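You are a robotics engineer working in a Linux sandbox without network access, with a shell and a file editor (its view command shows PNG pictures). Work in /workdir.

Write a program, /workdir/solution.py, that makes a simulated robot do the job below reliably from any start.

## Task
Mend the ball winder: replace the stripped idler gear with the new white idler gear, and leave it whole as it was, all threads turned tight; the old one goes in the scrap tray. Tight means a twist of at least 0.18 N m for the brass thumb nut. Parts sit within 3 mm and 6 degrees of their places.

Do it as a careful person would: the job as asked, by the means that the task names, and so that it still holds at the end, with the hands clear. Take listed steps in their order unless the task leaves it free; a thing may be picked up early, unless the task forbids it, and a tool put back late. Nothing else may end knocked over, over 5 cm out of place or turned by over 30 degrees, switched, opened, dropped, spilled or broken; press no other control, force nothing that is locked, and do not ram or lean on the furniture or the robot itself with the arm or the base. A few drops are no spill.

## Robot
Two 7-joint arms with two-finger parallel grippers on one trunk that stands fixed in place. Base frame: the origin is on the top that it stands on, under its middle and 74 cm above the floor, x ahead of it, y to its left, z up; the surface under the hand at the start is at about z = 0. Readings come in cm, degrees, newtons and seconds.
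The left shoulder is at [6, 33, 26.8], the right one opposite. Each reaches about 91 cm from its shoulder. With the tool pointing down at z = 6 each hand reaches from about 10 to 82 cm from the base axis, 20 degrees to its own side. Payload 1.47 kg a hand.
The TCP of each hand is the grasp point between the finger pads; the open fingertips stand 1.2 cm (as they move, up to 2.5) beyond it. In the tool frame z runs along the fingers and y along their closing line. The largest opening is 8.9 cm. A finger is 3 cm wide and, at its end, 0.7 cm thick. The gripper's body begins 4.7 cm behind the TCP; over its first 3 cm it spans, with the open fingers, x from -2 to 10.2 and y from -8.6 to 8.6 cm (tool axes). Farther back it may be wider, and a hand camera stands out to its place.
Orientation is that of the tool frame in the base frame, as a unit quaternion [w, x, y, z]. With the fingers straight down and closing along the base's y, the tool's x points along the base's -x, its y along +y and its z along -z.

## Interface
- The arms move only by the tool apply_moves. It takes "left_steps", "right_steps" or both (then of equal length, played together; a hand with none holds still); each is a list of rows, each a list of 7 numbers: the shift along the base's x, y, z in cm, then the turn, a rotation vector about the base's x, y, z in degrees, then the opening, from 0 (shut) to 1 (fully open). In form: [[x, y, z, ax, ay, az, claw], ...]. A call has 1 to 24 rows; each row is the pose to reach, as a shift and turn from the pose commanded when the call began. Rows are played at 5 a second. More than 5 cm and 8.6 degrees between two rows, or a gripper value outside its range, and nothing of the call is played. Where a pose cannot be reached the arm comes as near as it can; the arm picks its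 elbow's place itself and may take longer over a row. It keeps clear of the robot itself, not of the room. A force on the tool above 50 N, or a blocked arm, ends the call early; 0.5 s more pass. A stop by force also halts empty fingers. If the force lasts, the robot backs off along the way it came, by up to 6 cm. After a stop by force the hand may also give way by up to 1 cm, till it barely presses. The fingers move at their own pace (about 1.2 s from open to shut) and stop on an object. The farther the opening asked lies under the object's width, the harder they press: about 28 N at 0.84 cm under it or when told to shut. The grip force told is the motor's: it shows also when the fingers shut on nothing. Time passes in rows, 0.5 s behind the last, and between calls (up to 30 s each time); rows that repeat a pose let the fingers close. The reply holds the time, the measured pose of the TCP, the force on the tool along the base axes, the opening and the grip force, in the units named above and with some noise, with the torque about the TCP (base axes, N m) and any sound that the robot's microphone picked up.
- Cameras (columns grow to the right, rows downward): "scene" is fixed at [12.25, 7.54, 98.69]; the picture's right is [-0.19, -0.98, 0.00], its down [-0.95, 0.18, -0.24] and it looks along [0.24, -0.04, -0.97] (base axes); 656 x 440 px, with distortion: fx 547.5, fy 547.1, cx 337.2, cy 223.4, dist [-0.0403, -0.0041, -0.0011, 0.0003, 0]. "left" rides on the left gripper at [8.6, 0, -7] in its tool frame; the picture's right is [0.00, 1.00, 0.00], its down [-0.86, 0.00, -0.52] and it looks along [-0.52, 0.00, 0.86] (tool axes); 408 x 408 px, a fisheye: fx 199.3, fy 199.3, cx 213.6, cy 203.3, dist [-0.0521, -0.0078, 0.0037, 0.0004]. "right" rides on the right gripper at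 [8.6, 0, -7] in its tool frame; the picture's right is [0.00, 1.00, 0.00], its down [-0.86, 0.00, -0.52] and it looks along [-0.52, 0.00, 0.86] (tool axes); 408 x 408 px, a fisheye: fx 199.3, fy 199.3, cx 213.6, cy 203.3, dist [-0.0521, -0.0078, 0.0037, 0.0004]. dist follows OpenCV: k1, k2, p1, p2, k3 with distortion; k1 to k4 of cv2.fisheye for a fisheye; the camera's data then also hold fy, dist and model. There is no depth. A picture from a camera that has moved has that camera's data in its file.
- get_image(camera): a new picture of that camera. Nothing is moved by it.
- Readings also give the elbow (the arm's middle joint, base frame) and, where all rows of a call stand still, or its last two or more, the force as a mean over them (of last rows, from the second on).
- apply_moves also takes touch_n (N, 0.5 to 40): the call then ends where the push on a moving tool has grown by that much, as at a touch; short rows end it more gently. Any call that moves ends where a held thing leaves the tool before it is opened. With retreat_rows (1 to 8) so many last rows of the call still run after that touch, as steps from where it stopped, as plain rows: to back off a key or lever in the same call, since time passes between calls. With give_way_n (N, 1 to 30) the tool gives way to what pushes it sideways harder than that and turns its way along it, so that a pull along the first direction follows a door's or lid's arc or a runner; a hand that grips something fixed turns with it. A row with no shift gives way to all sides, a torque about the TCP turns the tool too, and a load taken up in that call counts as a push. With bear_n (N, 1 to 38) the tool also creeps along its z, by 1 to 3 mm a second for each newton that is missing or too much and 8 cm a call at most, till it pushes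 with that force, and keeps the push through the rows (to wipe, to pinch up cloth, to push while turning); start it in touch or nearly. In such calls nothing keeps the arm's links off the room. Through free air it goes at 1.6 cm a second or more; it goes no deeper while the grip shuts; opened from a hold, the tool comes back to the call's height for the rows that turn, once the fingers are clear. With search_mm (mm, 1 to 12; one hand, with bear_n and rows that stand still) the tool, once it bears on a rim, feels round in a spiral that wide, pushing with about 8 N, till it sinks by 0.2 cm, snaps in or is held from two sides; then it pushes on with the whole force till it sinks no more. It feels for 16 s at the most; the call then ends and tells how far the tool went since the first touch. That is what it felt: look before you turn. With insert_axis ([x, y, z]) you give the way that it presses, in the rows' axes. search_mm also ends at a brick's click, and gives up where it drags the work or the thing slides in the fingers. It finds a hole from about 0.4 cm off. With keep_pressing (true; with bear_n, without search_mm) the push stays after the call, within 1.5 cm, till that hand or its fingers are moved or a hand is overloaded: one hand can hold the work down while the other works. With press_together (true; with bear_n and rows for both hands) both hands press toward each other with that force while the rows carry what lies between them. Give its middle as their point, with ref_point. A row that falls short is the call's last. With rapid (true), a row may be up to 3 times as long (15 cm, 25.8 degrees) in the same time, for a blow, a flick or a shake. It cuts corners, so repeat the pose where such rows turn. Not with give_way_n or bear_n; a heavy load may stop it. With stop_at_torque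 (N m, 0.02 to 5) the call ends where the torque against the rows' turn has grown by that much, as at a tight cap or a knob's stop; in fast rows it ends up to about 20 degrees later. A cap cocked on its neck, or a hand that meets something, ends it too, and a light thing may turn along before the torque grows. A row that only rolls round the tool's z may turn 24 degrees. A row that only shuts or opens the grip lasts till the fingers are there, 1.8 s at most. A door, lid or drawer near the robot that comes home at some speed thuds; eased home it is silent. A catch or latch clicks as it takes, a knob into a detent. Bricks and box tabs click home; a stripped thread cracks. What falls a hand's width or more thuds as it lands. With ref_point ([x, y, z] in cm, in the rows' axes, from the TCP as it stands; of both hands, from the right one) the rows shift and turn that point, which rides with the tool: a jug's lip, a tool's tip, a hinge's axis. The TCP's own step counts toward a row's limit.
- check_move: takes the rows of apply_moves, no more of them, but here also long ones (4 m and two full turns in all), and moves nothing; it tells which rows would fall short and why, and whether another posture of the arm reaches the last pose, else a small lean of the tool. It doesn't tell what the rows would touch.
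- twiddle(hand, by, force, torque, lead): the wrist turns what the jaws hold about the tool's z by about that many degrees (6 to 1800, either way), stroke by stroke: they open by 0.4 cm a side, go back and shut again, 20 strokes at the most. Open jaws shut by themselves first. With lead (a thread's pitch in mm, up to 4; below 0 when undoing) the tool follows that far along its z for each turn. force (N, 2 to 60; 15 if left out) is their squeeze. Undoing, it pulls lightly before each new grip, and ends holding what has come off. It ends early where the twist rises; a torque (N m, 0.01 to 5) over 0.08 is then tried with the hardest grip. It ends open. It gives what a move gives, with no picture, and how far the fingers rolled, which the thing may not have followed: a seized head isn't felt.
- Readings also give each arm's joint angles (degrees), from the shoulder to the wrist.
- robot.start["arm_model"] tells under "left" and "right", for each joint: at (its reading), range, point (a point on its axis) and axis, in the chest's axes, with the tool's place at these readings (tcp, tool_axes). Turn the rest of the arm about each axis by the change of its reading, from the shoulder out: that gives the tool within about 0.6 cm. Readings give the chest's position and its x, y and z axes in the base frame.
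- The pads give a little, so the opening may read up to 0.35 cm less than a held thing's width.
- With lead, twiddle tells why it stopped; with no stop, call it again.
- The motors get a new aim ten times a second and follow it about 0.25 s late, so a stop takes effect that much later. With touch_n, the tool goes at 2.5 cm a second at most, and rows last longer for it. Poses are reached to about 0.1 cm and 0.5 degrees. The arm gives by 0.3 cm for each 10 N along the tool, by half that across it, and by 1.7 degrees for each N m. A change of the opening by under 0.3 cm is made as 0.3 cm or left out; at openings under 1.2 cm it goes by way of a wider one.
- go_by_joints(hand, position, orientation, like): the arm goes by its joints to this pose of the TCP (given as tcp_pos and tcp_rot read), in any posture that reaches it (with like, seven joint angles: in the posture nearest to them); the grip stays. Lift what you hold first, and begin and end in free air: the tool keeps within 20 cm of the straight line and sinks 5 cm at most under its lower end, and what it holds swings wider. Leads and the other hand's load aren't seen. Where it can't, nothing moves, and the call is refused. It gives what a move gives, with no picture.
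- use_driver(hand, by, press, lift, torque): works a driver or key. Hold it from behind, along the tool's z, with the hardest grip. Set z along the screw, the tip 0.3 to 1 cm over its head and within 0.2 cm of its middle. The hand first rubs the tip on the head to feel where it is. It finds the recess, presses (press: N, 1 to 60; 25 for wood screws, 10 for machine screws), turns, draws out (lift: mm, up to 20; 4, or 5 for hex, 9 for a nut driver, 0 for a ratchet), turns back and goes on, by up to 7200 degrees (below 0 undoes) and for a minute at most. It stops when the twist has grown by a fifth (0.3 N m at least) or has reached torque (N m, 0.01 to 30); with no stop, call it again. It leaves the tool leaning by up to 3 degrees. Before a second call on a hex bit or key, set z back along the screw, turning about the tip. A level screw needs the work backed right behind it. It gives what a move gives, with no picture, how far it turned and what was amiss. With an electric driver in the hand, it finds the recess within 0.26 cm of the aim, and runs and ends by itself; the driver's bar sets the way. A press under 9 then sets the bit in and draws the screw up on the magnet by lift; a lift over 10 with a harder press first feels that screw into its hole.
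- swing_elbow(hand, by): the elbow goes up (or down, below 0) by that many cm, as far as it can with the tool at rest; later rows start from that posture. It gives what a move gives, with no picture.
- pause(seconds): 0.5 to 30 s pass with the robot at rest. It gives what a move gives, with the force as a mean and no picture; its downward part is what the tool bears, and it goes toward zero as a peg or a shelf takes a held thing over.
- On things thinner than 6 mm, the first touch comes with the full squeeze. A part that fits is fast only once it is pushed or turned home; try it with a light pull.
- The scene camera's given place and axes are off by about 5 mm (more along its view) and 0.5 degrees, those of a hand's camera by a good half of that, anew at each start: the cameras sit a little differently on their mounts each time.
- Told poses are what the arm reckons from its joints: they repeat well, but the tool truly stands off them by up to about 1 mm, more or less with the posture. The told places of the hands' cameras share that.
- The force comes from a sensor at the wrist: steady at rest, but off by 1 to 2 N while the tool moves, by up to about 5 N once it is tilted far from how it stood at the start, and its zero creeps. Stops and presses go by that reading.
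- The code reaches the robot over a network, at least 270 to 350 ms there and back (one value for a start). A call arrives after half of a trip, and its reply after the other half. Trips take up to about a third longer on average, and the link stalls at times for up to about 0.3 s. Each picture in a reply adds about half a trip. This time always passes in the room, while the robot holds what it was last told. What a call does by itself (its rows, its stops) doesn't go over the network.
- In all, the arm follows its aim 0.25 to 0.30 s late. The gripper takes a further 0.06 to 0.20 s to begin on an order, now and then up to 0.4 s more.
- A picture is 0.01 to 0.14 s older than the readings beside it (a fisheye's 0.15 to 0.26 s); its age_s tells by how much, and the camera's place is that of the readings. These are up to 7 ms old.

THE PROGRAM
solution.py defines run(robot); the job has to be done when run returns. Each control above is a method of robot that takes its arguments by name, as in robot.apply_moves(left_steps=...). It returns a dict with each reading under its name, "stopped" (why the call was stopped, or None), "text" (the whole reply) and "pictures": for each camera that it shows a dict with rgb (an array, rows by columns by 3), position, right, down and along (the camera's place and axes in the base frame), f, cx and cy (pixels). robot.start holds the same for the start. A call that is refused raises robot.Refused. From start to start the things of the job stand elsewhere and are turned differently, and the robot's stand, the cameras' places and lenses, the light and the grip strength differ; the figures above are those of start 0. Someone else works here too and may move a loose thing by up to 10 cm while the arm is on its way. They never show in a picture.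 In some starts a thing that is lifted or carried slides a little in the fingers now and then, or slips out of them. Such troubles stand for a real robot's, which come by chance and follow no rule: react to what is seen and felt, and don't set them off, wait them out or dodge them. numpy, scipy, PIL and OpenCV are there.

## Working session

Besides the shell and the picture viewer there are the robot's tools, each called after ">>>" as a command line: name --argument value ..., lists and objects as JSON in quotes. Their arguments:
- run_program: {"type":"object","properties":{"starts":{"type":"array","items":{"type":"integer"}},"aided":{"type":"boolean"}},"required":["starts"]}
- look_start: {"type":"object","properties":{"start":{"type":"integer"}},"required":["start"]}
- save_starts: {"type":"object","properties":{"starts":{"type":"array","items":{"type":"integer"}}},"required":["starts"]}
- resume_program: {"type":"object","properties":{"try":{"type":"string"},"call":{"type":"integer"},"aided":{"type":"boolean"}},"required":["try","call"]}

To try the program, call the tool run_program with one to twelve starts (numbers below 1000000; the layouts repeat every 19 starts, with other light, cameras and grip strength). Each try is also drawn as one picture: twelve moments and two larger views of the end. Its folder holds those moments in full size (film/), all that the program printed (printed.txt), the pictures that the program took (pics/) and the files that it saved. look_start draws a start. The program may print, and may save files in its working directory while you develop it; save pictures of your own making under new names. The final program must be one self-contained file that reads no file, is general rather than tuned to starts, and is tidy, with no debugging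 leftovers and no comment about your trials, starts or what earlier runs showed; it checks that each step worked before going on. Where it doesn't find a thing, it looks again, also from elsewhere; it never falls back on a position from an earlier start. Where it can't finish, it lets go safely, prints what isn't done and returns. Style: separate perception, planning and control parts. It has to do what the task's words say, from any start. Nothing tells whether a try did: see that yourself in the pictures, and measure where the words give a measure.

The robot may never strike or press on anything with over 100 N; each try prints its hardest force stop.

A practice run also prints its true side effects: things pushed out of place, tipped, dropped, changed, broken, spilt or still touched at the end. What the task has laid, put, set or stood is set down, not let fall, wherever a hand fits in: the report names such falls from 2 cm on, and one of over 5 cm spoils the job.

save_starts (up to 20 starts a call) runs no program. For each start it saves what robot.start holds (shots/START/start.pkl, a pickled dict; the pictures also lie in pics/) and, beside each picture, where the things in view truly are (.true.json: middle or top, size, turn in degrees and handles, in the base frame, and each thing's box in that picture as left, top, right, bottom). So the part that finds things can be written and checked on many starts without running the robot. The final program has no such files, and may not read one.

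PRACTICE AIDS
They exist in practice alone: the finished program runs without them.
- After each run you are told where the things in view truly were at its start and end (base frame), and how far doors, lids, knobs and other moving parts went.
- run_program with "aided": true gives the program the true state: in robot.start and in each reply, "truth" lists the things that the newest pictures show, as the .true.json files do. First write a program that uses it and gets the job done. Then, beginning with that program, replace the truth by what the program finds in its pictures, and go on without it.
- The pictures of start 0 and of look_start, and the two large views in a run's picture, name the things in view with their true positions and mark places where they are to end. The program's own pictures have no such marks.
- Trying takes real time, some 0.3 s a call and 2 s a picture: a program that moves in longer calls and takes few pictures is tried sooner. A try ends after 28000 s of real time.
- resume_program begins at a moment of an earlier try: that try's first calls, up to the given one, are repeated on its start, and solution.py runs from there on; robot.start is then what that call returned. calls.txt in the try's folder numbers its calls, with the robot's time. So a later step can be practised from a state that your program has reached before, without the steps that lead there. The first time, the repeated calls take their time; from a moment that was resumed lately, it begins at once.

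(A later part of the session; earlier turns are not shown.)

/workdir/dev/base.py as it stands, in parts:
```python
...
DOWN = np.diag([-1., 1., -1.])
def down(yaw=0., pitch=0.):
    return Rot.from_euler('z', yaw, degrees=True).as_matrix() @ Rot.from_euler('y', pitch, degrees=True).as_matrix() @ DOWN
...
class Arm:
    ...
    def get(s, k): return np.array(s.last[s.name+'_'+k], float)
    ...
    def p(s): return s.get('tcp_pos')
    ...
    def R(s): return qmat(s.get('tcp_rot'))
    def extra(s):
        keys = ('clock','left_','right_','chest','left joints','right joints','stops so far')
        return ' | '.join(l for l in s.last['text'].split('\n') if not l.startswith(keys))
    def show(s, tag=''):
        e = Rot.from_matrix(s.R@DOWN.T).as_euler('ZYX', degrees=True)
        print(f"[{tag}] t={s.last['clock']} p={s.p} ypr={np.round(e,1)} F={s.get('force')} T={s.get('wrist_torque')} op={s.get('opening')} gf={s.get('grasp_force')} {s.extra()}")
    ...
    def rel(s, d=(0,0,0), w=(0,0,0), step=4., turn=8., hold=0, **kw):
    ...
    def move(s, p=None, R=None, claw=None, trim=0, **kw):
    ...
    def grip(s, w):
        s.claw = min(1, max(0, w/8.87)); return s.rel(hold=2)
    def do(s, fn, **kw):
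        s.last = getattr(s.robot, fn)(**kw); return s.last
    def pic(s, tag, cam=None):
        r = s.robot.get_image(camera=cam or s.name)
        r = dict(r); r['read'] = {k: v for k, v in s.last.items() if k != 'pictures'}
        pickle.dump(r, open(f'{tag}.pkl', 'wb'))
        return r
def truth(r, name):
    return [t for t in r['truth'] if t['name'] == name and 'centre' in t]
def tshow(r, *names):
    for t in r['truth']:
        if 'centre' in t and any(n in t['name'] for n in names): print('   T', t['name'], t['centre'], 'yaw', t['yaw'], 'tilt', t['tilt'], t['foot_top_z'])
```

>>> resume_program --try "008_start0" --call 209 --aided true

```text
start 0: the program ran to its end; ended at 573 s after 64 calls; force stops 0; side effects: bw cover is still touched; picture: runs/009_start0/film.png
truly, at the start (base frame, cm): drive gear middle [35.5, 16.2, 4.2], turned -90.0 degrees; white idler gear middle [39.5, -5.3, 2.0], turned -89.0 degrees; gear cover middle [35.5, 12.0, 4.6], turned -90.0 degrees; brass thumb nut middle [35.5, 22.2, 6.2], turned -90.0 degrees; brass thumb nut middle [35.5, 1.8, 6.2], turned -90.0 degrees; winder crank middle [34.1, 16.2, 8.1], turned -90.0 degrees; winding cone middle [35.5, 7.8, 10.1], turned -90.0 degrees; stripped idler gear middle [35.5, 11.0, 3.7], turned -90.0 degrees; scrap tray top [44.5, -18.0, 1.3], turned -90.0 degrees; ball winder base middle [35.5, 12.0, 4.0], turned -90.0 degrees; brown project board middle [38.5, 12.0, 0.5], turned -90.0 degrees; scrap tray middle [44.5, -18.0, 1.9], turned -90.0 degrees; winder leaflet middle [67.5, 12.0, 13.3], turned -90.0 degrees
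truly, at the end (base frame, cm): drive gear middle [35.5, 16.1, 4.2], turned -90.0 degrees; cone pinion middle [35.5, 7.7, 4.2], turned -90.0 degrees; white idler gear middle [35.5, 11.0, 3.7], turned -88.0 degrees; gear cover middle [35.4, 11.9, 4.6], turned -90.0 degrees; brass thumb nut middle [24.6, 16.0, 1.7], turned -11.0 degrees; brass thumb nut middle [24.6, 8.9, 1.7], turned 13.0 degrees; winder crank middle [48.1, -0.1, 3.3], turned -90.0 degrees; winding cone middle [29.4, -16.0, 5.3], turned -90.0 degrees; stripped idler gear middle [44.5, -17.9, 2.4], turned -90.0 degrees; ball winder base middle [35.5, 11.9, 4.0], turned -90.0 degrees; brown project board middle [38.5, 12.0, 0.5], turned -90.0 degrees; winder leaflet middle [67.5, 12.0, 13.3], turned -90.0 degrees; scrap tray middle [44.5, -18.0, 1.9], turned -90.0 degrees; yellow jumper middle [36.2, 73.6, 2.8], its own corners (two of the hem, then the upper outer ends) [[45.9, 72.3, 1.0], [27.7, 64.6, 0.8], [31.6, 72.0, 0.8], [35.7, 79.0, 0.9]], the middle of its top edge [37.7, 66.8, 0.6], 20% lying open; canvas basket middle [36.0, 73.4, 3.5], turned -90.0 degrees
0.05 -0.02  0.  ] op=5.39 gf=27.3 stopped in row 16 (right hand): the force on the tool changed by as much as was asked; the commanded pose now lies on the row's line, as far along as the tool got
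   T gear cover [35.6, 12.1, 5.8] yaw -90.0 tilt 0 [5.0, 6.6]
   T ball winder base [35.5, 12.0, 4.0] yaw -90.0 tilt 0 [0.9, 7.0]
[touch p 0 0.15 0] t=521.8 p=[35.5  12.13  7.71] ypr=[-90.   -0.2  -0.2] F=[-0.2 -2.  -0.1] T=[ 0.17 -0.02  0.01] op=5.39 gf=27.8 stopped in row 13 (right hand): the force on the tool changed by as much as was asked; the commanded pose now lies on the row's line, as far along as the tool got
   T gear cover [35.5, 12.2, 6.1] yaw -90.0 tilt 1 [5.2, 7.0]
   T ball winder base [35.5, 12.0, 4.0] yaw -90.0 tilt 0 [0.9, 7.0]
[touch p 0 0 1] t=529.4 p=[35.46 11.99  7.42] ypr=[-89.4   0.1  -0.1] F=[-0.3 -0.3 -1.2] T=[ 0.05 -0.06  0.  ] op=5.39 gf=27.8 stopped in row 15 (right hand): the force on the tool changed by as much as was asked; the commanded pose now lies on the row's line, as far along as the tool got
   T gear cover [35.5, 12.1, 5.8] yaw -89.0 tilt 0 [5.0, 6.6]
   T ball winder base [35.5, 12.0, 4.0] yaw -90.0 tilt 0 [0.9, 7.0]
[touch s 0.25 0 0] t=537.1 p=[35.61 11.99  7.48] ypr=[-89.8   0.1  -0.1] F=[-1.2 -0.7 -0.6] T=[ 0.   -0.06 -0.06] op=5.39 gf=27.3 stopped in row 15 (right hand): the force on the tool changed by as much as was asked; the commanded pose now lies on the row's line, as far along as the tool got
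[s] t=555.7 p=[35.38 11.76  6.13] ypr=[-90.    1.1   0.1] F=[ 0.1 -4.5 13.8] T=[0.14 0.17 0.33] op=5.39 gf=27.4 the right tool went since the first touch: [-0.19, -0.23, -0.07]
   T gear cover [35.4, 11.9, 4.6] yaw -90.0 tilt 0 [3.8, 5.4]
   T ball winder base [35.5, 11.9, 4.0] yaw -90.0 tilt 0 [0.9, 7.0]
[touch s 0 0.3 0] t=564.2 p=[35.5  12.34  7.75] ypr=[-90.5   0.3  -0.2] F=[-0.1 -0.2 -0.1] T=[ 0.16 -0.04 -0.02] op=5.39 gf=28.3 stopped in row 14 (right hand): the force on the tool changed by as much as was asked; the commanded pose now lies on the row's line, as far along as the tool got
[s] t=572.7 p=[35.33 11.85  6.13] ypr=[-89.8  -0.5   0.3] F=[ 0.2 -1.5  0.7] T=[ 0.11  0.   -0.02] op=5.39 gf=27.3 the right tool went since the first touch: [-0.18, -0.58, -1.57] | stopped in row 3 (right hand): it sank and bears again, or is held from two sides; the commanded pose is now the measured one
   T gear cover [35.4, 11.9, 4.6] yaw -90.0 tilt 0 [3.8, 5.4]
   T ball winder base [35.5, 11.9, 4.0] yaw -90.0 tilt 0 [0.9, 7.0]
```

```bash
cd /workdir; sed -E 's/stopped in row ([0-9]+) \(right hand\): the force on the tool changed by as much as was asked; the commanded pose now lies on the row.s line, as far along as the tool got/TOUCH/' runs/009*/printed.txt | cut -c1-330 | head -36; tail -1 runs/009*/calls.txt
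```

```text
[touch s 0.15 0] t=428.6 p=[35.61 11.04  7.1 ] ypr=[-90.   -0.2   0.1] F=[-0.4 -0.9  0.2] T=[ 0.06  0.   -0.01] op=3.47 gf=27.8 TOUCH
[s] t=432.4 p=[35.52 10.91  5.2 ] ypr=[-90.2   0.2  -0. ] F=[-0.7 -0.3  0.8] T=[ 0.06 -0.04 -0.01] op=3.47 gf=27.6 the right tool went since the first touch: [-0.11, -0.17, -1.88] | stopped in row 3 (right hand): it sank and bears again, or is held from two sides; the commanded pose is now the measured one
   T white idler gear [35.6, 11.0, 3.7] yaw -89.0 tilt 0 [2.6, 4.7]
   T ball winder base [35.5, 12.0, 4.0] yaw -90.0 tilt 0 [0.9, 7.0]
[touch s 0 0.3] t=438.5 p=[35.56 11.29  7.21] ypr=[-90.2   0.2  -0. ] F=[-0.1 -0.3  0.2] T=[ 0.07 -0.03 -0.01] op=3.47 gf=28.0 TOUCH
[s] t=445.9 p=[35.42 10.93  5.2 ] ypr=[-90.    0.2   0. ] F=[-0.1 -0.8  0.8] T=[ 0.09 -0.01 -0.01] op=3.47 gf=27.8 the right tool went since the first touch: [-0.18, -0.44, -2.0] | stopped in row 3 (right hand): it sank and bears again, or is held from two sides; the commanded pose is now the measured one
   T white idler gear [35.5, 11.0, 3.7] yaw -89.0 tilt 0 [2.6, 4.7]
   T ball winder base [35.5, 12.0, 4.0] yaw -90.0 tilt 0 [0.9, 7.0]
[touch g 0.1 0] t=452.1 p=[35.58 11.03  7.05] ypr=[-90.    0.2   0. ] F=[-0.9 -0.9  0.1] T=[ 0.07 -0.07  0.  ] op=3.47 gf=27.4 TOUCH
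[g] t=456.1 p=[35.51 10.91  5.19] ypr=[-90.    0.2  -0.2] F=[-0.3  0.6  6.8] T=[ 0.05 -0.11  0.  ] op=3.47 gf=28.0 
   T white idler gear [35.6, 11.0, 3.7] yaw -89.0 tilt 0 [2.6, 4.7]
   T ball winder base [35.5, 12.0, 4.0] yaw -90.0 tilt 0 [0.9, 7.0]
[touch g 0 0.17] t=462.2 p=[35.54 11.18  7.16] ypr=[-90.   -0.2   0.1] F=[-0.5 -0.8  0.6] T=[ 0.08 -0.08  0.  ] op=3.47 gf=27.8 TOUCH
[g] t=466.1 p=[35.45 10.95  5.18] ypr=[-90.   -0.1  -0.1] F=[0.7 0.5 5.5] T=[ 0.15 -0.15  0.01] op=3.47 gf=27.9 
   T white idler gear [35.5, 11.0, 3.7] yaw -89.0 tilt 0 [2.6, 4.7]
   T ball winder base [35.5, 12.0, 4.0] yaw -90.0 tilt 0 [0.9, 7.0]
[touch p 0.1 0] t=472.6 p=[35.62 11.06  7.08] ypr=[-90.   -0.3  -0.3] F=[-0.7 -0.6  0.2] T=[ 0.03 -0.05 -0.01] op=3.47 gf=28.3 TOUCH
[p] t=474.6 p=[35.57 11.03  6.98] ypr=[-90.   -0.4  -0.2] F=[-0.6 -1.2  0.6] T=[0.04 0.01 0.  ] op=3.47 gf=28.2 TOUCH
   T white idler gear [35.6, 11.1, 5.5] yaw -89.0 tilt 1 [4.4, 6.6]
   T ball winder base [35.5, 12.0, 4.0] yaw -90.0 tilt 0 [0.9, 7.0]
[touch s -0.25 -0.25] t=480.0 p=[35.35 10.79  7.03] ypr=[-90.    0.1   0.2] F=[1.7 0.5 0.8] T=[ 0.08 -0.05 -0.01] op=3.47 gf=28.2 TOUCH
[s] t=483.6 p=[35.43 10.92  5.2 ] ypr=[-89.8   0.1  -0.1] F=[-0.3 -0.7  1. ] T=[ 0.07 -0.06  0.  ] op=3.47 gf=27.5 the right tool went since the first touch: [0.03, 0.05, -1.72] | stopped in row 3 (right hand): it sank and bears again, or is held from two sides; the commanded pose is now the measured one
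   T white idler gear [35.5, 11.0, 3.7] yaw -89.0 tilt 0 [2.6, 4.7]
   T ball winder base [35.5, 12.0, 4.0] yaw -90.0 tilt 0 [0.9, 7.0]
[home] t=485.8 p=[35.48 10.95  5.2 ] ypr=[-89.8   0.2  -0.1] F=[-0.3 -0.8  0.3] T=[ 0.09 -0.06 -0.01] op=3.47 gf=28.2 TOUCH
   T white idler gear [35.5, 11.0, 3.7] yaw -89.0 tilt 0 [2.6, 4.7]
[cover] t=495.1 p=[47.7  15.79  3.31] ypr=[-90.4   0.2   0.3] F=[-0.1 -0.5 -0.4] T=[ 0.17 -0.03  0.01] op=5.39 gf=27.4 
   T gear cover [35.6, 12.2, 9.4] yaw -90.0 tilt 1 [8.5, 10.3]
[touch p 0 0 0] t=505.7 p=[35.5  11.99  6.2 ] ypr=[-89.9   0.2   0.4] F=[-0.3 -0.3  0.2] T=[ 0.17 -0.04  0.  ] op=5.39 gf=27.3 TOUCH
   T gear cover [35.5, 12.1, 4.6] yaw -90.0 tilt 0 [3.8, 5.4]
   T ball winder base [35.5, 12.0, 4.0] yaw -90.0 tilt 0 [0.9, 7.0]
[touch p 0.1 0 0] t=514.4 p=[35.56 12.    7.41] ypr=[-89.8   0.2  -0.1] F=[-0.1 -0.4 -1. ] T=[ 0.05 -0.02  0.  ] op=5.39 gf=27.3 TOUCH
   T gear cover [35.6, 12.1, 5.8] yaw -90.0 tilt 0 [5.0, 6.6]
   T ball winder base [35.5, 12.0, 4.0] yaw -90.0 tilt 0 [0.9, 7.0]
[touch p 0 0.15 0] t=521.8 p=[35.5  12.13  7.71] ypr=[-90.   -0.2  -0.2] F=[-0.2 -2.  -0.1] T=[ 0.17 -0.02  0.01] op=5.39 gf=27.8 TOUCH
   T gear cover [35.5, 12.2, 6.1] yaw -90.0 tilt 1 [5.2, 7.0]
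273 573.0 s get_image
```

```bash
cd /workdir; cat >> dev/base.py <<'EOF'
def still(A, n, **kw): return A.rows([[0,0,0,0,0,0,A.claw]]*n, **kw)
def yaw_of(A): return Rot.from_matrix(A.R@DOWN.T).as_euler('ZYX', degrees=True)[0]
def roll(A, by, **kw):
    return A.rel(w=[0,0,by], turn=23.9, **kw)
EOF
sed -i "s/return ' | '.join(l for l in s.last\['text'\].split('\\\\n') if not l.startswith(keys))/return ' | '.join(l[:60] for l in s.last['text'].split('\\\\n') if not l.startswith(keys))/" dev/base.py; grep -n "join(l" dev/base.py
cat > dev/e8.py <<'EOF'
def run(robot):
    A = Arm(robot, 'right'); A.claw = 0
    c = np.array([35.47, 11.93, 0])
    A.grip(7); A.rel([0,0,6])
    for k, (src, y) in enumerate([((24.6,16.0), 10.2), ((24.6,8.9), -10.2)]):
        A.move([*src,12], down(-90), claw=4); A.move([*src,3.6], down(-90)); A.grip(0); A.show('nut'); A.rel([0,0,8])
        A.move(c+[0.1*k,y,11.6], down(-90)); roll(A, A.get('joint angles')[6]+125); y0 = yaw_of(A)
        A.move(c+[0.1*k,y,10.2], down(y0))
        A.rel([0,0,-2], step=0.14, touch_n=3); A.show('touch')
        still(A, 10, bear_n=4, give_way_n=1); A.show('bear'); tshow(A.pic('n'), 'nut')
        xy = A.p[:2]; z0 = A.p[2]
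        for s in range(8):
            if s:
                A.move([*xy, z0-0.073*s], down(y0))
            rows = [[0,0,0,0,0,0,0]] + [[0,0,-0.073*i/11,0,0,-23.9*i,0] for i in range(1,12)]
            A.rows(rows, stop_at_torque=0.1); A.show('stroke'); 
            if s in (0,7): tshow(A.pic('n'), 'nut')
            A.grip(3.7); roll(A, 23.9*11)
        if k == 0:
            A.move([*xy, z0-0.073*8], down(y0)); A.grip(0)
            for i in range(24):
                A.rel(w=[0,0,-10], turn=5, hold=2); A.show('slow')
                if abs(A.get('wrist_torque')[2]) > 0.22: break
            A.grip(3.7)
        else:
            A.move([*xy, z0-0.073*8], down(y0))
            A.do('twiddle', hand='right', by=360, force=20, torque=0.25, lead=1.0); A.show('tw'); print(A.last['text'][-300:])
        tshow(A.pic('n'), 'nut', 'base')
        A.rel([0,0,4]); roll(A, A.get('joint angles')[6]); A.move(None, down(-90))
EOF
cat dev/base.py dev/e8.py > solution.py
```

```text
25:        return ' | '.join(l[:60] for l in s.last['text'].split('\n') if not l.startswith(keys))
```

>>> resume_program --try "009_start0" --call 272 --aided true

```text
start 0: the program ran to its end; ended at 833 s after 112 calls; force stops 0; side effects: none; picture: runs/010_start0/film.png
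truly, at the start (base frame, cm): drive gear middle [35.5, 16.2, 4.2], turned -90.0 degrees; white idler gear middle [39.5, -5.3, 2.0], turned -89.0 degrees; gear cover middle [35.5, 12.0, 4.6], turned -90.0 degrees; brass thumb nut middle [35.5, 22.2, 6.2], turned -90.0 degrees; brass thumb nut middle [35.5, 1.8, 6.2], turned -90.0 degrees; winder crank middle [34.1, 16.2, 8.1], turned -90.0 degrees; winding cone middle [35.5, 7.8, 10.1], turned -90.0 degrees; stripped idler gear middle [35.5, 11.0, 3.7], turned -90.0 degrees; scrap tray top [44.5, -18.0, 1.3], turned -90.0 degrees; ball winder base middle [35.5, 12.0, 4.0], turned -90.0 degrees; brown project board middle [38.5, 12.0, 0.5], turned -90.0 degrees; scrap tray middle [44.5, -18.0, 1.9], turned -90.0 degrees; winder leaflet middle [67.5, 12.0, 13.3], turned -90.0 degrees
truly, at the end (base frame, cm): drive gear middle [35.5, 16.1, 4.2], turned -90.0 degrees; cone pinion middle [35.5, 7.7, 4.2], turned -90.0 degrees; white idler gear middle [35.5, 11.0, 3.7], turned -88.0 degrees; gear cover middle [35.4, 11.9, 4.6], turned -90.0 degrees; brass thumb nut middle [35.5, 22.1, 6.2], turned 68.0 degrees; brass thumb nut middle [35.5, 1.7, 6.2], turned 90.0 degrees; winder crank middle [48.1, -0.1, 3.3], turned -90.0 degrees; winding cone middle [29.5, -16.0, 5.3], turned -90.0 degrees; ball winder base middle [35.5, 11.9, 4.0], turned -90.0 degrees; brown project board middle [38.5, 12.0, 0.5], turned -90.0 degrees; scrap tray middle [44.5, -18.0, 1.9], turned -90.0 degrees; winder leaflet middle [67.5, 12.0, 13.3], turned -90.0 degrees; yellow jumper middle [36.2, 73.6, 2.8], its own corners (two of the hem, then the upper outer ends) [[45.9, 72.3, 1.0], [27.7, 64.6, 0.8], [31.6, 72.0, 0.8], [35.7, 79.0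, 0.9]], the middle of its top edge [37.7, 66.8, 0.6], 20% lying open; canvas basket middle [36.0, 73.4, 3.5], turned -90.0 degrees
5, 11.9, 4.0] yaw -90.0 tilt 0 [0.9, 7.0]
[nut] t=712.7 p=[24.64  8.95  3.57] ypr=[-90.   -0.1  -0.1] F=[ 0.1 -1.2 -0.2] T=[ 0.17  0.05 -0.01] op=2.48 gf=28.0 
[touch] t=721.7 p=[35.62  1.73  8.84] ypr=[-2.6 -0.1  0. ] F=[ 0.1 -0.6 -0.7] T=[ 0.1   0.01 -0.01] op=2.39 gf=27.6 stopped in row 12 (right hand): the force on the tool change
[bear] t=724.6 p=[35.66  1.73  8.65] ypr=[-2.5 -0.2  0. ] F=[-0.5  0.4  4.2] T=[ 0.04  0.03 -0.03] op=2.39 gf=28.1 
   T brass thumb nut [35.5, 22.1, 6.2] yaw 68.0 tilt 0 [5.4, 7.0]
   T brass thumb nut [35.5, 1.7, 6.8] yaw 110.0 tilt 0 [6.0, 7.6]
[stroke] t=729.2 p=[35.43  1.94  8.55] ypr=[95.3 -0.2 -0.1] F=[-3.2  3.   3.4] T=[0.09 0.12 0.01] op=2.39 gf=27.7 
   T brass thumb nut [35.5, 22.1, 6.2] yaw 68.0 tilt 0 [5.4, 7.0]
   T brass thumb nut [35.5, 1.7, 6.7] yaw -152.0 tilt 0 [5.9, 7.5]
[stroke] t=741.2 p=[35.45  1.86  8.52] ypr=[94.6 -0.   0.2] F=[-2.7  1.2 -0.2] T=[ 0.11 -0.05  0.01] op=2.45 gf=27.8 
[stroke] t=751.5 p=[35.46  1.8   8.43] ypr=[94.5  0.  -0.2] F=[-4.4 -0.2  0.9] T=[ 0.05 -0.03  0.01] op=2.45 gf=27.8 
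[stroke] t=763.0 p=[35.45  1.84  8.37] ypr=[94.6 -0.1  0.1] F=[-4.9 -1.8  1.6] T=[ 0.13 -0.03  0.01] op=2.39 gf=27.8 
[stroke] t=774.3 p=[35.49  1.82  8.29] ypr=[94.9 -0.   0.3] F=[-3.1  1.3 -0.1] T=[ 0.27 -0.03  0.01] op=2.45 gf=27.7 
[stroke] t=784.7 p=[35.47  1.83  8.22] ypr=[94.5 -0.3 -0.2] F=[-3.1  3.2  0.5] T=[ 0.05  0.04 -0.01] op=2.45 gf=27.6 
[stroke] t=795.6 p=[35.49  1.84  8.13] ypr=[94.9  0.2  0.2] F=[-4.9 -2.   2.2] T=[ 0.2  -0.05  0.  ] op=2.39 gf=28.0 
[stroke] t=806.6 p=[35.47  1.89  8.07] ypr=[94.8 -0.2 -0.1] F=[-1.9  2.4 -0.1] T=[ 0.05 -0.01 -0.01] op=2.48 gf=28.2 
   T brass thumb nut [35.5, 22.1, 6.2] yaw 68.0 tilt 0 [5.4, 7.0]
   T brass thumb nut [35.5, 1.7, 6.2] yaw 125.0 tilt 0 [5.4, 7.0]
[tw] t=827.1 p=[35.63  1.78  8.06] ypr=[22.8  0.2 -0.2] F=[ 0.  -0.4 -0.5] T=[ 0.07  0.   -0.01] op=3.81 gf=0.1 fingers rolled: 30.0 | strokes: 2 | stopped: the twist at the wrist rose to the torque asked for
e: 0.1
right_joint angles: [6.7, 15.0, 43.2, 129.8, -15.9, 40.5, -141.6]
right_elbow: [16.81, -28.1, 54.1]
chest position: [-0.01, -0.01, 26.8]
chest axes: [[1.0, 0.0, 0.0], [0.0, 1.0, 0.0], [0.0, 0.0, 1.0]]
fingers rolled: 30.0
strokes: 2
stopped: the twist at the wrist rose to the torque asked for
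   T brass thumb nut [35.5, 22.1, 6.2] yaw 68.0 tilt 0 [5.4, 7.0]
   T brass thumb nut [35.5, 1.7, 6.2] yaw 90.0 tilt 0 [5.4, 7.0]
   T ball winder base [35.5, 11.9, 4.0] yaw -90.0 tilt 0 [0.9, 7.0]
```

```bash
cd /workdir; cat runs/010*/printed.txt | cut -c1-200 | head -48; tail -1 runs/010*/calls.txt
```

```text
[nut] t=581.0 p=[24.53 16.04  3.55] ypr=[-89.9   0.2  -0.2] F=[ 0.3 -0.4  0.1] T=[ 0.04  0.03 -0.01] op=2.51 gf=28.6 
[touch] t=590.5 p=[35.43 22.16  8.64] ypr=[18.6 -0.1  0.1] F=[-0.8 -0.6 -0.6] T=[ 0.14 -0.05 -0.02] op=2.51 gf=28.0 stopped in row 13 (right hand): the force on the tool change
[bear] t=593.4 p=[35.43 22.15  8.64] ypr=[18.6 -0.3  0.2] F=[-0.8 -0.5  3.7] T=[ 0.08 -0.03  0.01] op=2.51 gf=27.8 
   T brass thumb nut [35.5, 22.1, 6.8] yaw 96.0 tilt 0 [6.0, 7.6]
   T brass thumb nut [24.6, 8.9, 1.7] yaw 13.0 tilt 0 [0.9, 2.5]
[stroke] t=597.3 p=[35.44 22.15  8.55] ypr=[115.8   0.   -0.2] F=[-0.9  0.   3.4] T=[0.05 0.06 0.02] op=2.51 gf=27.8 
   T brass thumb nut [35.5, 22.1, 6.7] yaw -168.0 tilt 0 [5.9, 7.5]
   T brass thumb nut [24.6, 8.9, 1.7] yaw 13.0 tilt 0 [0.9, 2.5]
[stroke] t=608.7 p=[35.44 22.13  8.5 ] ypr=[114.9   0.4  -0.2] F=[-0.9 -4.   0.9] T=[ 0.11 -0.06  0.02] op=2.57 gf=27.9 
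[stroke] t=618.8 p=[35.45 22.1   8.43] ypr=[115.   -0.1  -0.4] F=[0.2 0.  0.6] T=[ 0.06 -0.06  0.01] op=2.6 gf=27.4 
[stroke] t=629.4 p=[35.43 22.19  8.41] ypr=[114.7  -0.2   0.3] F=[-0.1 -0.5 -0.5] T=[ 0.1  -0.02  0.  ] op=2.57 gf=27.6 
[stroke] t=639.7 p=[35.45 22.13  8.29] ypr=[115.    0.5  -0.1] F=[-0.9 -0.7 -0.3] T=[ 0.08 -0.01  0.  ] op=2.39 gf=27.3 
[stroke] t=649.8 p=[35.43 22.15  8.14] ypr=[114.8  -0.   -0.3] F=[0.8 3.3 0. ] T=[ 0.01 -0.03  0.02] op=2.45 gf=27.7 
[stroke] t=660.7 p=[35.46 22.11  8.13] ypr=[115.1   0.2  -0.3] F=[-1.7 -3.6  0.9] T=[0.09 0.01 0.01] op=2.51 gf=27.8 
[stroke] t=671.4 p=[35.43 22.15  8.12] ypr=[115.   -0.   -0.3] F=[-0.4 -0.5 -0.2] T=[ 0.04 -0.05 -0.03] op=2.57 gf=28.0 
   T brass thumb nut [35.5, 22.1, 6.2] yaw 152.0 tilt 0 [5.4, 7.0]
   T brass thumb nut [24.6, 8.9, 1.7] yaw 13.0 tilt 0 [0.9, 2.5]
[slow] t=682.2 p=[35.38 22.15  8.06] ypr=[8.3 0.2 0. ] F=[ 0.1 -0.1 -0.5] T=[ 0.1  -0.04 -0.03] op=2.6 gf=28.2 
[slow] t=683.9 p=[35.38 22.17  8.06] ypr=[-1.7  0.1 -0. ] F=[ 0.  -0.5 -0.5] T=[ 0.13 -0.01 -0.04] op=2.6 gf=27.9 
[slow] t=685.6 p=[35.38 22.18  8.06] ypr=[-11.7   0.1  -0. ] F=[ 0.1  0.4 -0.1] T=[ 0.05  0.01 -0.02] op=2.6 gf=27.5 
[slow] t=687.2 p=[35.38 22.19  8.05] ypr=[-21.7   0.1  -0. ] F=[ 0.2 -0.4 -0.2] T=[ 0.12 -0.02 -0.04] op=2.6 gf=28.3 
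[slow] t=689.7 p=[35.38 22.17  8.04] ypr=[-31.9   0.1  -0. ] F=[ 2.2  4.5 -3.2] T=[ 0.11  0.03 -0.03] op=2.6 gf=27.9 
[slow] t=691.5 p=[35.39 22.18  8.04] ypr=[-41.7   0.3   0. ] F=[ 2.5  5.1 -3.7] T=[0.13 0.06 0.05] op=2.6 gf=28.0 
[slow] t=693.2 p=[35.4  22.18  8.04] ypr=[-51.2   0.3   0. ] F=[ 2.8  4.9 -3.4] T=[0.08 0.03 0.11] op=2.6 gf=27.8 
[slow] t=694.9 p=[35.45 22.11  8.04] ypr=[-61.6   0.2   0. ] F=[ 1.6  2.3 -2.2] T=[ 0.16 -0.12  0.09] op=2.57 gf=27.4 
[slow] t=696.5 p=[35.43 22.13  8.04] ypr=[-71.9   0.1  -0.1] F=[ 0.7 -1.2 -2.2] T=[ 0.18 -0.02 -0.01] op=2.48 gf=28.3 
[slow] t=698.2 p=[35.42 22.2   8.07] ypr=[-81.6   0.2   0. ] F=[ 2.4  3.1 -4.8] T=[ 0.01 -0.08  0.2 ] op=2.39 gf=28.1 
[slow] t=699.9 p=[35.42 22.17  8.07] ypr=[-91.1   0.2   0.1] F=[ 2.2  2.  -2.5] T=[ 0.23 -0.04  0.4 ] op=2.39 gf=28.2 
   T brass thumb nut [35.5, 22.1, 6.2] yaw 68.0 tilt 0 [5.4, 7.0]
   T brass thumb nut [24.6, 8.9, 1.7] yaw 13.0 tilt 0 [0.9, 2.5]
   T ball winder base [35.5, 11.9, 4.0] yaw -90.0 tilt 0 [0.9, 7.0]
[nut] t=712.7 p=[24.64  8.95  3.57] ypr=[-90.   -0.1  -0.1] F=[ 0.1 -1.2 -0.2] T=[ 0.17  0.05 -0.01] op=2.48 gf=28.0 
[touch] t=721.7 p=[35.62  1.73  8.84] ypr=[-2.6 -0.1  0. ] F=[ 0.1 -0.6 -0.7] T=[ 0.1   0.01 -0.01] op=2.39 gf=27.6 stopped in row 12 (right hand): the force on the tool change
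[bear] t=724.6 p=[35.66  1.73  8.65] ypr=[-2.5 -0.2  0. ] F=[-0.5  0.4  4.2] T=[ 0.04  0.03 -0.03] op=2.39 gf=28.1 
   T brass thumb nut [35.5, 22.1, 6.2] yaw 68.0 tilt 0 [5.4, 7.0]
   T brass thumb nut [35.5, 1.7, 6.8] yaw 110.0 tilt 0 [6.0, 7.6]
[stroke] t=729.2 p=[35.43  1.94  8.55] ypr=[95.3 -0.2 -0.1] F=[-3.2  3.   3.4] T=[0.09 0.12 0.01] op=2.39 gf=27.7 
   T brass thumb nut [35.5, 22.1, 6.2] yaw 68.0 tilt 0 [5.4, 7.0]
   T brass thumb nut [35.5, 1.7, 6.7] yaw -152.0 tilt 0 [5.9, 7.5]
[stroke] t=741.2 p=[35.45  1.86  8.52] ypr=[94.6 -0.   0.2] F=[-2.7  1.2 -0.2] T=[ 0.11 -0.05  0.01] op=2.45 gf=27.8 
[stroke] t=751.5 p=[35.46  1.8   8.43] ypr=[94.5  0.  -0.2] F=[-4.4 -0.2  0.9] T=[ 0.05 -0.03  0.01] op=2.45 gf=27.8 
[stroke] t=763.0 p=[35.45  1.84  8.37] ypr=[94.6 -0.1  0.1] F=[-4.9 -1.8  1.6] T=[ 0.13 -0.03  0.01] op=2.39 gf=27.8 
[stroke] t=774.3 p=[35.49  1.82  8.29] ypr=[94.9 -0.   0.3] F=[-3.1  1.3 -0.1] T=[ 0.27 -0.03  0.01] op=2.45 gf=27.7 
[stroke] t=784.7 p=[35.47  1.83  8.22] ypr=[94.5 -0.3 -0.2] F=[-3.1  3.2  0.5] T=[ 0.05  0.04 -0.01] op=2.45 gf=27.6 
[stroke] t=795.6 p=[35.49  1.84  8.13] ypr=[94.9  0.2  0.2] F=[-4.9 -2.   2.2] T=[ 0.2  -0.05  0.  ] op=2.39 gf=28.0 
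[stroke] t=806.6 p=[35.47  1.89  8.07] ypr=[94.8 -0.2 -0.1] F=[-1.9  2.4 -0.1] T=[ 0.05 -0.01 -0.01] op=2.48 gf=28.2 
   T brass thumb nut [35.5, 22.1, 6.2] yaw 68.0 tilt 0 [5.4, 7.0]
   T brass thumb nut [35.5, 1.7, 6.2] yaw 125.0 tilt 0 [5.4, 7.0]
384 832.9 s apply_moves
```

```bash
cd /workdir; cat > dev/e9.py <<'EOF'
def run(robot):
    A = Arm(robot, 'right')
    c = np.array([35.47, 11.93, 0])
    A.move([49.54,-0.03,14], down(-135), claw=5); A.move([49.54,-0.03,14], down(-180)); A.pic('k4'); A.move([49.54,-0.03,3.8], down(-180)); A.pic('k5'); A.grip(0); A.show('crank'); A.rel([0,0,9])
    A.move(c+[0,4.2,12.8], down(-180)); tshow(A.pic('k6'), 'crank')
    for dx, dyaw in [(0,20),(0.15,4),(0,0)]:
        A.move(c+[dx,4.2,11.2], down(-180+dyaw))
        A.rel([0,0,-3], step=0.14, touch_n=3); A.show(f'touch {dx} {dyaw}')
        still(A, 12, bear_n=6, give_way_n=1); A.show('bear6')
        still(A, 12, bear_n=20); A.show('bear20'); tshow(A.pic('k7'), 'crank', 'base', 'drive')
        if dyaw:
            A.rel([0,0,0.5], step=0.1); A.show('p'); A.rel([0,0,3], step=0.2); A.show('pull')
    A.rel([0,0,.5]); A.show(); A.grip(5); A.rel([0,0,10]); tshow(A.pic('k8'), 'crank')
    A.move([29.45,-16.02,18], down(-90), claw=6); A.pic('c4'); A.move([29.45,-16.02,8.14], down(-90)); A.pic('c5'); A.grip(0); A.show('cone'); A.rel([0,0,10])
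    A.move(c+[0.1,-4.2,18], down(-90)); tshow(A.pic('c6'), 'cone')
    A.move(c+[0.1,-4.2,15.8], down(-90))
    A.rel([0,0,-3], step=0.14, touch_n=3); A.show('touch')
    still(A, 12, bear_n=6, give_way_n=1); A.show('bear6')
    still(A, 8, bear_n=12); A.show('bear12')
    still(A, 8, bear_n=20); A.show('bear20'); tshow(A.pic('c7'), 'cone', 'base')
    A.rel([0,0,.5]); A.show(); A.grip(6); A.rel([0,0,7]); tshow(A.pic('c8'), 'cone', 'crank')
    A.move(c+[0,10.2,20], down(-90), claw=3.7); A.move(c+[0,10.2,8.1], down(-90)); A.grip(0)
    for i in range(10):
        A.rel(w=[0,0,5], turn=2.5, hold=2); A.show('undo')
    A.grip(3.7); A.rel([0,0,10]); tshow(A.pic('n'), 'nut')
EOF
cat dev/base.py dev/e9.py > solution.py
```

```text
(no output)
```

>>> resume_program --try "010_start0" --call 384 --aided true

```text
start 0: the program ran to its end; ended at 960 s after 66 calls; force stops 0; side effects: none; picture: runs/011_start0/film.png
truly, at the start (base frame, cm): drive gear middle [35.5, 16.2, 4.2], turned -90.0 degrees; white idler gear middle [39.5, -5.3, 2.0], turned -89.0 degrees; gear cover middle [35.5, 12.0, 4.6], turned -90.0 degrees; brass thumb nut middle [35.5, 22.2, 6.2], turned -90.0 degrees; brass thumb nut middle [35.5, 1.8, 6.2], turned -90.0 degrees; winder crank middle [34.1, 16.2, 8.1], turned -90.0 degrees; winding cone middle [35.5, 7.8, 10.1], turned -90.0 degrees; stripped idler gear middle [35.5, 11.0, 3.7], turned -90.0 degrees; scrap tray top [44.5, -18.0, 1.3], turned -90.0 degrees; ball winder base middle [35.5, 12.0, 4.0], turned -90.0 degrees; brown project board middle [38.5, 12.0, 0.5], turned -90.0 degrees; scrap tray middle [44.5, -18.0, 1.9], turned -90.0 degrees; winder leaflet middle [67.5, 12.0, 13.3], turned -90.0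 degrees
truly, at the end (base frame, cm): drive gear middle [35.4, 16.0, 4.2], turned -90.0 degrees; cone pinion middle [35.5, 7.6, 4.2], turned -89.0 degrees; white idler gear middle [35.4, 10.9, 3.7], turned -88.0 degrees; gear cover middle [35.3, 11.8, 4.6], turned -90.0 degrees; brass thumb nut middle [35.4, 22.0, 6.2], turned 117.0 degrees; brass thumb nut middle [35.5, 1.6, 6.2], turned 90.0 degrees; winder crank middle [34.0, 16.0, 8.1], turned -90.0 degrees; winding cone middle [35.5, 7.6, 10.1], turned -90.0 degrees; stripped idler gear middle [44.6, -17.9, 2.4], turned -90.0 degrees; ball winder base middle [35.4, 11.8, 4.0], turned -90.0 degrees; brown project board middle [38.6, 12.0, 0.5], turned -90.0 degrees; winder leaflet middle [67.5, 12.0, 13.3], turned -90.0 degrees; yellow jumper middle [36.2, 73.6, 2.8], its own corners (two of the hem, then the upper outer ends) [[45.9, 72.3, 1.0], [27.7, 64.6, 0.8], [31.6, 72.0, 0.8], [35.7, 79.0, 0.9]], the middle of its top edge [37.7, 66.8, 0.6], 20% lying open; canvas basket middle [36.0, 73.4, 3.5], turned -90.0 degrees; scrap tray middle [44.5, -18.0, 1.9], turned -90.0 degrees
 T cone pinion [35.5, 7.6, 4.2] yaw -89.0 tilt 0 [2.6, 5.7]
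   T winding cone [35.6, 7.8, 15.2] yaw -90.0 tilt 0 [10.8, 19.5]
[touch] t=917.8 p=[35.54  7.68 14.03] ypr=[-89.6   0.1  -0.1] F=[-0.6 -0.6 -0.1] T=[ 0.08 -0.02 -0.01] op=3.47 gf=27.9 stopped in row 15 (right hand): the force on the tool change
[bear6] t=921.1 p=[35.52  7.67 13.06] ypr=[-89.6  -0.3  -0.6] F=[-0.6 -1.6  6.2] T=[ 0.11 -0.03 -0.02] op=3.47 gf=28.1 
[bear12] t=923.6 p=[35.53  7.71 13.03] ypr=[-89.5  -0.4  -0.7] F=[-2.9 -3.8 11.9] T=[-0.01  0.05  0.  ] op=3.47 gf=28.2 
[bear20] t=926.1 p=[35.51  7.74 12.94] ypr=[-89.5  -0.2  -0.8] F=[-4.7 -6.8 19.7] T=[-0.04  0.26  0.03] op=3.47 gf=28.2 heard: snap
   T cone pinion [35.5, 7.6, 4.2] yaw -89.0 tilt 0 [2.6, 5.7]
   T winding cone [35.5, 7.7, 10.1] yaw -90.0 tilt 1 [5.6, 14.5]
   T ball winder base [35.4, 11.8, 4.0] yaw -89.0 tilt 0 [0.9, 7.0]
[] t=927.7 p=[35.48  7.7  12.94] ypr=[-89.4   0.   -0.6] F=[-2.3 -3.3 10.1] T=[0.15 0.04 0.06] op=3.47 gf=28.5 
   T cone pinion [35.5, 7.6, 4.2] yaw -89.0 tilt 0 [2.6, 5.7]
   T winder crank [34.0, 16.0, 8.1] yaw -90.0 tilt 0 [5.7, 10.5]
   T winding cone [35.5, 7.6, 10.1] yaw -90.0 tilt 0 [5.7, 14.4]
[undo] t=939.6 p=[35.28 22.18  8.12] ypr=[-85.2   0.3   0.2] F=[-2.6  0.  -0.2] T=[ 0.24 -0.09 -0.26] op=2.39 gf=27.5 
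[undo] t=941.3 p=[35.27 22.18  8.11] ypr=[-79.9   0.3   0. ] F=[-3.9 -0.9 -0.4] T=[ 0.31 -0.11 -0.17] op=2.39 gf=27.9 
[undo] t=943.0 p=[35.26 22.18  8.11] ypr=[-75.    0.4  -0. ] F=[-4.1 -1.6  0.5] T=[-0.08  0.06 -0.14] op=2.39 gf=28.2 
[undo] t=944.8 p=[35.25 22.18  8.11] ypr=[-69.6   0.3   0.1] F=[-3.8 -0.4 -0.4] T=[ 0.16  0.19 -0.11] op=2.39 gf=27.6 
[undo] t=946.4 p=[35.24 22.17  8.11] ypr=[-64.7   0.4   0. ] F=[-4.7 -1.6  0.8] T=[ 0.13 -0.06 -0.07] op=2.39 gf=28.0 
[undo] t=948.1 p=[35.22 22.14  8.09] ypr=[-59.7   0.5  -0. ] F=[-4.2 -1.6  0.5] T=[ 0.17 -0.02 -0.04] op=2.39 gf=28.6 
[undo] t=949.8 p=[35.21 22.14  8.09] ypr=[-54.8   0.4   0. ] F=[-5.1 -3.8  1.7] T=[ 0.2   0.16 -0.05] op=2.39 gf=28.1 
[undo] t=951.5 p=[35.21 22.13  8.09] ypr=[-49.5   0.5  -0.1] F=[-4.8 -2.7  1.2] T=[-0.06 -0.03 -0.03] op=2.39 gf=28.3 
[undo] t=953.2 p=[35.2  22.12  8.09] ypr=[-44.7   0.5  -0.1] F=[-5.1 -4.4  1.8] T=[ 0.2  -0.01 -0.02] op=2.39 gf=27.4 
[undo] t=954.9 p=[35.2  22.11  8.09] ypr=[-39.8   0.5  -0. ] F=[-4.9 -2.5  1. ] T=[-0.08 -0.01 -0.02] op=2.39 gf=28.0 
   T brass thumb nut [35.4, 22.0, 6.2] yaw 117.0 tilt 0 [5.4, 7.0]
   T brass thumb nut [35.5, 1.6, 6.2] yaw 90.0 tilt 0 [5.4, 7.0]
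```

```bash
cd /workdir; cat runs/011*/printed.txt | cut -c1-200 | head -34; tail -1 runs/011*/calls.txt
```

```text
[crank] t=841.7 p=[49.53 -0.02  3.8 ] ypr=[179.8  -0.2  -0.1] F=[-0.1 -0.7  0. ] T=[ 0.12  0.   -0.02] op=3.19 gf=28.0 
   T winder crank [34.0, 16.1, 12.3] yaw -90.0 tilt 0 [9.8, 14.7]
[touch 0 20] t=852.6 p=[35.52 16.12  8.74] ypr=[-160.1    0.2    0. ] F=[ 0.1 -0.6  0.1] T=[ 0.11  0.   -0.01] op=3.19 gf=28.0 stopped in row 20 (right hand): the force on the tool change
[bear6] t=855.9 p=[35.5  16.15  8.72] ypr=[-160.1    0.4   -0.2] F=[ 0.2 -0.7  5.5] T=[ 0.1   0.   -0.01] op=3.19 gf=27.7 
[bear20] t=859.2 p=[35.52 16.16  8.61] ypr=[-160.1    0.3    0.1] F=[-5.2 -9.1 19.6] T=[-0.13  0.08 -0.01] op=3.19 gf=28.0 heard: snap
   T drive gear [35.5, 16.1, 4.2] yaw -90.0 tilt 0 [2.6, 5.7]
   T winder crank [34.2, 15.6, 8.1] yaw -70.0 tilt 0 [5.7, 10.5]
   T ball winder base [35.5, 11.9, 4.0] yaw -90.0 tilt 0 [0.9, 7.0]
[p] t=861.6 p=[35.52 16.16  8.61] ypr=[-160.1    0.4   -0.1] F=[-2.4 -4.  10.3] T=[-0.03  0.01 -0.01] op=3.19 gf=28.1 
[pull] t=865.5 p=[35.49 16.   11.04] ypr=[-160.1    0.2    0. ] F=[-0.5 -0.8 -0.2] T=[ 0.13 -0.07 -0.01] op=3.19 gf=27.7 heard: pop
[touch 0.15 4] t=870.1 p=[35.55 16.18  9.79] ypr=[-175.8    0.1    0. ] F=[-0.6 -1.   0.1] T=[ 0.11 -0.05 -0.02] op=3.19 gf=27.8 stopped in row 12 (right hand): the force on the tool change
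[bear6] t=873.4 p=[35.45 16.04  8.74] ypr=[-176.    -0.4    0.2] F=[-0.7 -0.1  4.1] T=[ 0.14 -0.05 -0.01] op=3.19 gf=27.6 
[bear20] t=876.7 p=[35.46 16.08  8.62] ypr=[-175.9   -0.4    0.2] F=[-5.7 -8.3 20.2] T=[-0.03  0.05 -0.02] op=3.19 gf=27.5 heard: snap
   T drive gear [35.4, 16.0, 4.2] yaw -90.0 tilt 0 [2.6, 5.7]
   T winder crank [34.0, 15.9, 8.1] yaw -86.0 tilt 0 [5.7, 10.5]
   T ball winder base [35.4, 11.8, 4.0] yaw -90.0 tilt 0 [0.9, 7.0]
[p] t=879.1 p=[35.46 16.08  8.62] ypr=[-175.9   -0.4    0.2] F=[-3.  -3.2 11.2] T=[ 0.05 -0.04 -0.02] op=3.19 gf=27.3 
[pull] t=883.1 p=[35.38 15.9  10.91] ypr=[-176.    -0.4    0.2] F=[ 0.  -0.4 -0.5] T=[ 0.06 -0.01 -0.02] op=3.19 gf=27.7 heard: pop
[touch 0 0] t=887.8 p=[35.53 16.09  9.74] ypr=[-180.    -0.3   -0.2] F=[-0.7 -0.9 -0.1] T=[ 0.11 -0.05 -0.01] op=3.19 gf=27.7 stopped in row 13 (right hand): the force on the tool change
[bear6] t=891.1 p=[35.42 16.04  8.74] ypr=[180.   -0.3   0.2] F=[-0.1 -1.4  5.1] T=[ 0.06 -0.07 -0.01] op=3.19 gf=27.5 
[bear20] t=894.4 p=[35.4  16.03  8.61] ypr=[180.   -0.2   0.2] F=[-5.3 -9.7 19.9] T=[-0.06  0.08 -0.04] op=3.19 gf=27.9 heard: snap
   T drive gear [35.4, 16.0, 4.2] yaw -89.0 tilt 0 [2.6, 5.7]
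   T winder crank [34.0, 16.0, 8.1] yaw -90.0 tilt 0 [5.7, 10.5]
   T ball winder base [35.4, 11.8, 4.0] yaw -90.0 tilt 0 [0.9, 7.0]
[] t=896.0 p=[35.4  16.03  8.62] ypr=[180.   -0.3   0.2] F=[-2.6 -4.8 10.8] T=[ 0.03  0.   -0.04] op=3.19 gf=27.5 
   T winder crank [34.0, 16.0, 8.1] yaw -90.0 tilt 0 [5.7, 10.5]
[cone] t=908.6 p=[ 29.47 -15.99   8.12] ypr=[-90.2   0.1  -0.1] F=[ 0.3 -0.9 -0.4] T=[ 0.13  0.04 -0.01] op=3.47 gf=27.7 
   T cone pinion [35.5, 7.6, 4.2] yaw -89.0 tilt 0 [2.6, 5.7]
   T winding cone [35.6, 7.8, 15.2] yaw -90.0 tilt 0 [10.8, 19.5]
[touch] t=917.8 p=[35.54  7.68 14.03] ypr=[-89.6   0.1  -0.1] F=[-0.6 -0.6 -0.1] T=[ 0.08 -0.02 -0.01] op=3.47 gf=27.9 stopped in row 15 (right hand): the force on the tool change
[bear6] t=921.1 p=[35.52  7.67 13.06] ypr=[-89.6  -0.3  -0.6] F=[-0.6 -1.6  6.2] T=[ 0.11 -0.03 -0.02] op=3.47 gf=28.1 
[bear12] t=923.6 p=[35.53  7.71 13.03] ypr=[-89.5  -0.4  -0.7] F=[-2.9 -3.8 11.9] T=[-0.01  0.05  0.  ] op=3.47 gf=28.2 
[bear20] t=926.1 p=[35.51  7.74 12.94] ypr=[-89.5  -0.2  -0.8] F=[-4.7 -6.8 19.7] T=[-0.04  0.26  0.03] op=3.47 gf=28.2 heard: snap
   T cone pinion [35.5, 7.6, 4.2] yaw -89.0 tilt 0 [2.6, 5.7]
450 959.9 s get_image
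```

```bash
cd /workdir; cat > dev/e10.py <<'EOF'
def alltruth(r, seen, tag):
    for t in r['truth']:
        if 'centre' not in t or 'nut' in t['name']: continue
        v = np.array(t['centre']+[t.get('tilt',0)/10])
        if t['name'] in seen and np.abs(seen[t['name']]-v).max() > 0.25 and t['name'] not in tag: print('MOVED', tag, t['name'], seen[t['name']], v)
        seen[t['name']] = v
def carry(A, name, seen, src, yaw, dst, tag):
    A.move([*src[:2], 20], down(yaw), claw=6); r = A.pic(tag+'0'); alltruth(r, seen, 'above')
    if 'gear' in name: src = [*seen[name][:2], src[2]]; A.move([*src[:2], 9], down(yaw)); alltruth(A.pic(tag+'h'), seen, 'hover'); src = [*seen[name][:2], src[2]]
    A.move(src, down(yaw)); alltruth(A.pic(tag+'1'), seen, 'at')
    A.grip(0); A.rel([0,0,3], step=.3); 
    def rep(k):
        r = A.pic(tag+k); alltruth(r, seen, name)
        t = truth(r, name)
        print(name, k, 'rel', np.array(t[0]['centre'])-A.p if t else None, 'tilt', t[0]['tilt'] if t else None, 'op', A.get('opening'), A.extra())
    rep('2')
    A.rel([0,0,5]); print(A.extra(), end='')
    A.move([*dst[:2], A.p[2]]); print(A.extra(), end=''); A.move(np.array(dst)+[0,0,1]); rep('3')
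    A.rel([0,0,-2], step=0.2, touch_n=3); A.grip(6); A.rel([0,0,20-A.p[2]])
def run(robot):
    L = Arm(robot, 'left'); A = Arm(robot, 'right')
    seen = {}; alltruth(robot.start, seen, '')
    c = np.array([*seen['ball winder base'][:2], 0])
    L.move([32, max(L.p[1], c[1]+42), 33], down(30))
    A.move(c+[0,0,24], down(-90)); 
    for k, yaw in enumerate((-90,-180,-270)):
        A.move(c+[0,0,18.5], down(yaw)); alltruth(A.pic(f's{k}'), seen, 'survey'); print(A.get('joint angles'))
    A.move(c+[0,0,20], down(-180)); A.move(c+[3,-22,20], down(-90)); alltruth(A.pic('s3'), seen, 'survey'); print(A.get('joint angles'))
    carry(A, 'winding cone', seen, c+[0,-4.2,13], -90, c+[-10.5,-2,8.2], 'c')
    carry(A, 'winder crank', seen, c+[0,4.2,8.6], -180, c+[-9,13,3.8], 'k')
    w = seen['white idler gear'].copy()
    carry(A, 'white idler gear', seen, [*w[:2],3.55], -90, c+[12,8,3.55], 'w')
    alltruth(A.pic('e'), seen, 'end')
EOF
cat dev/base.py dev/e10.py > solution.py
```

```text
(no output)
```

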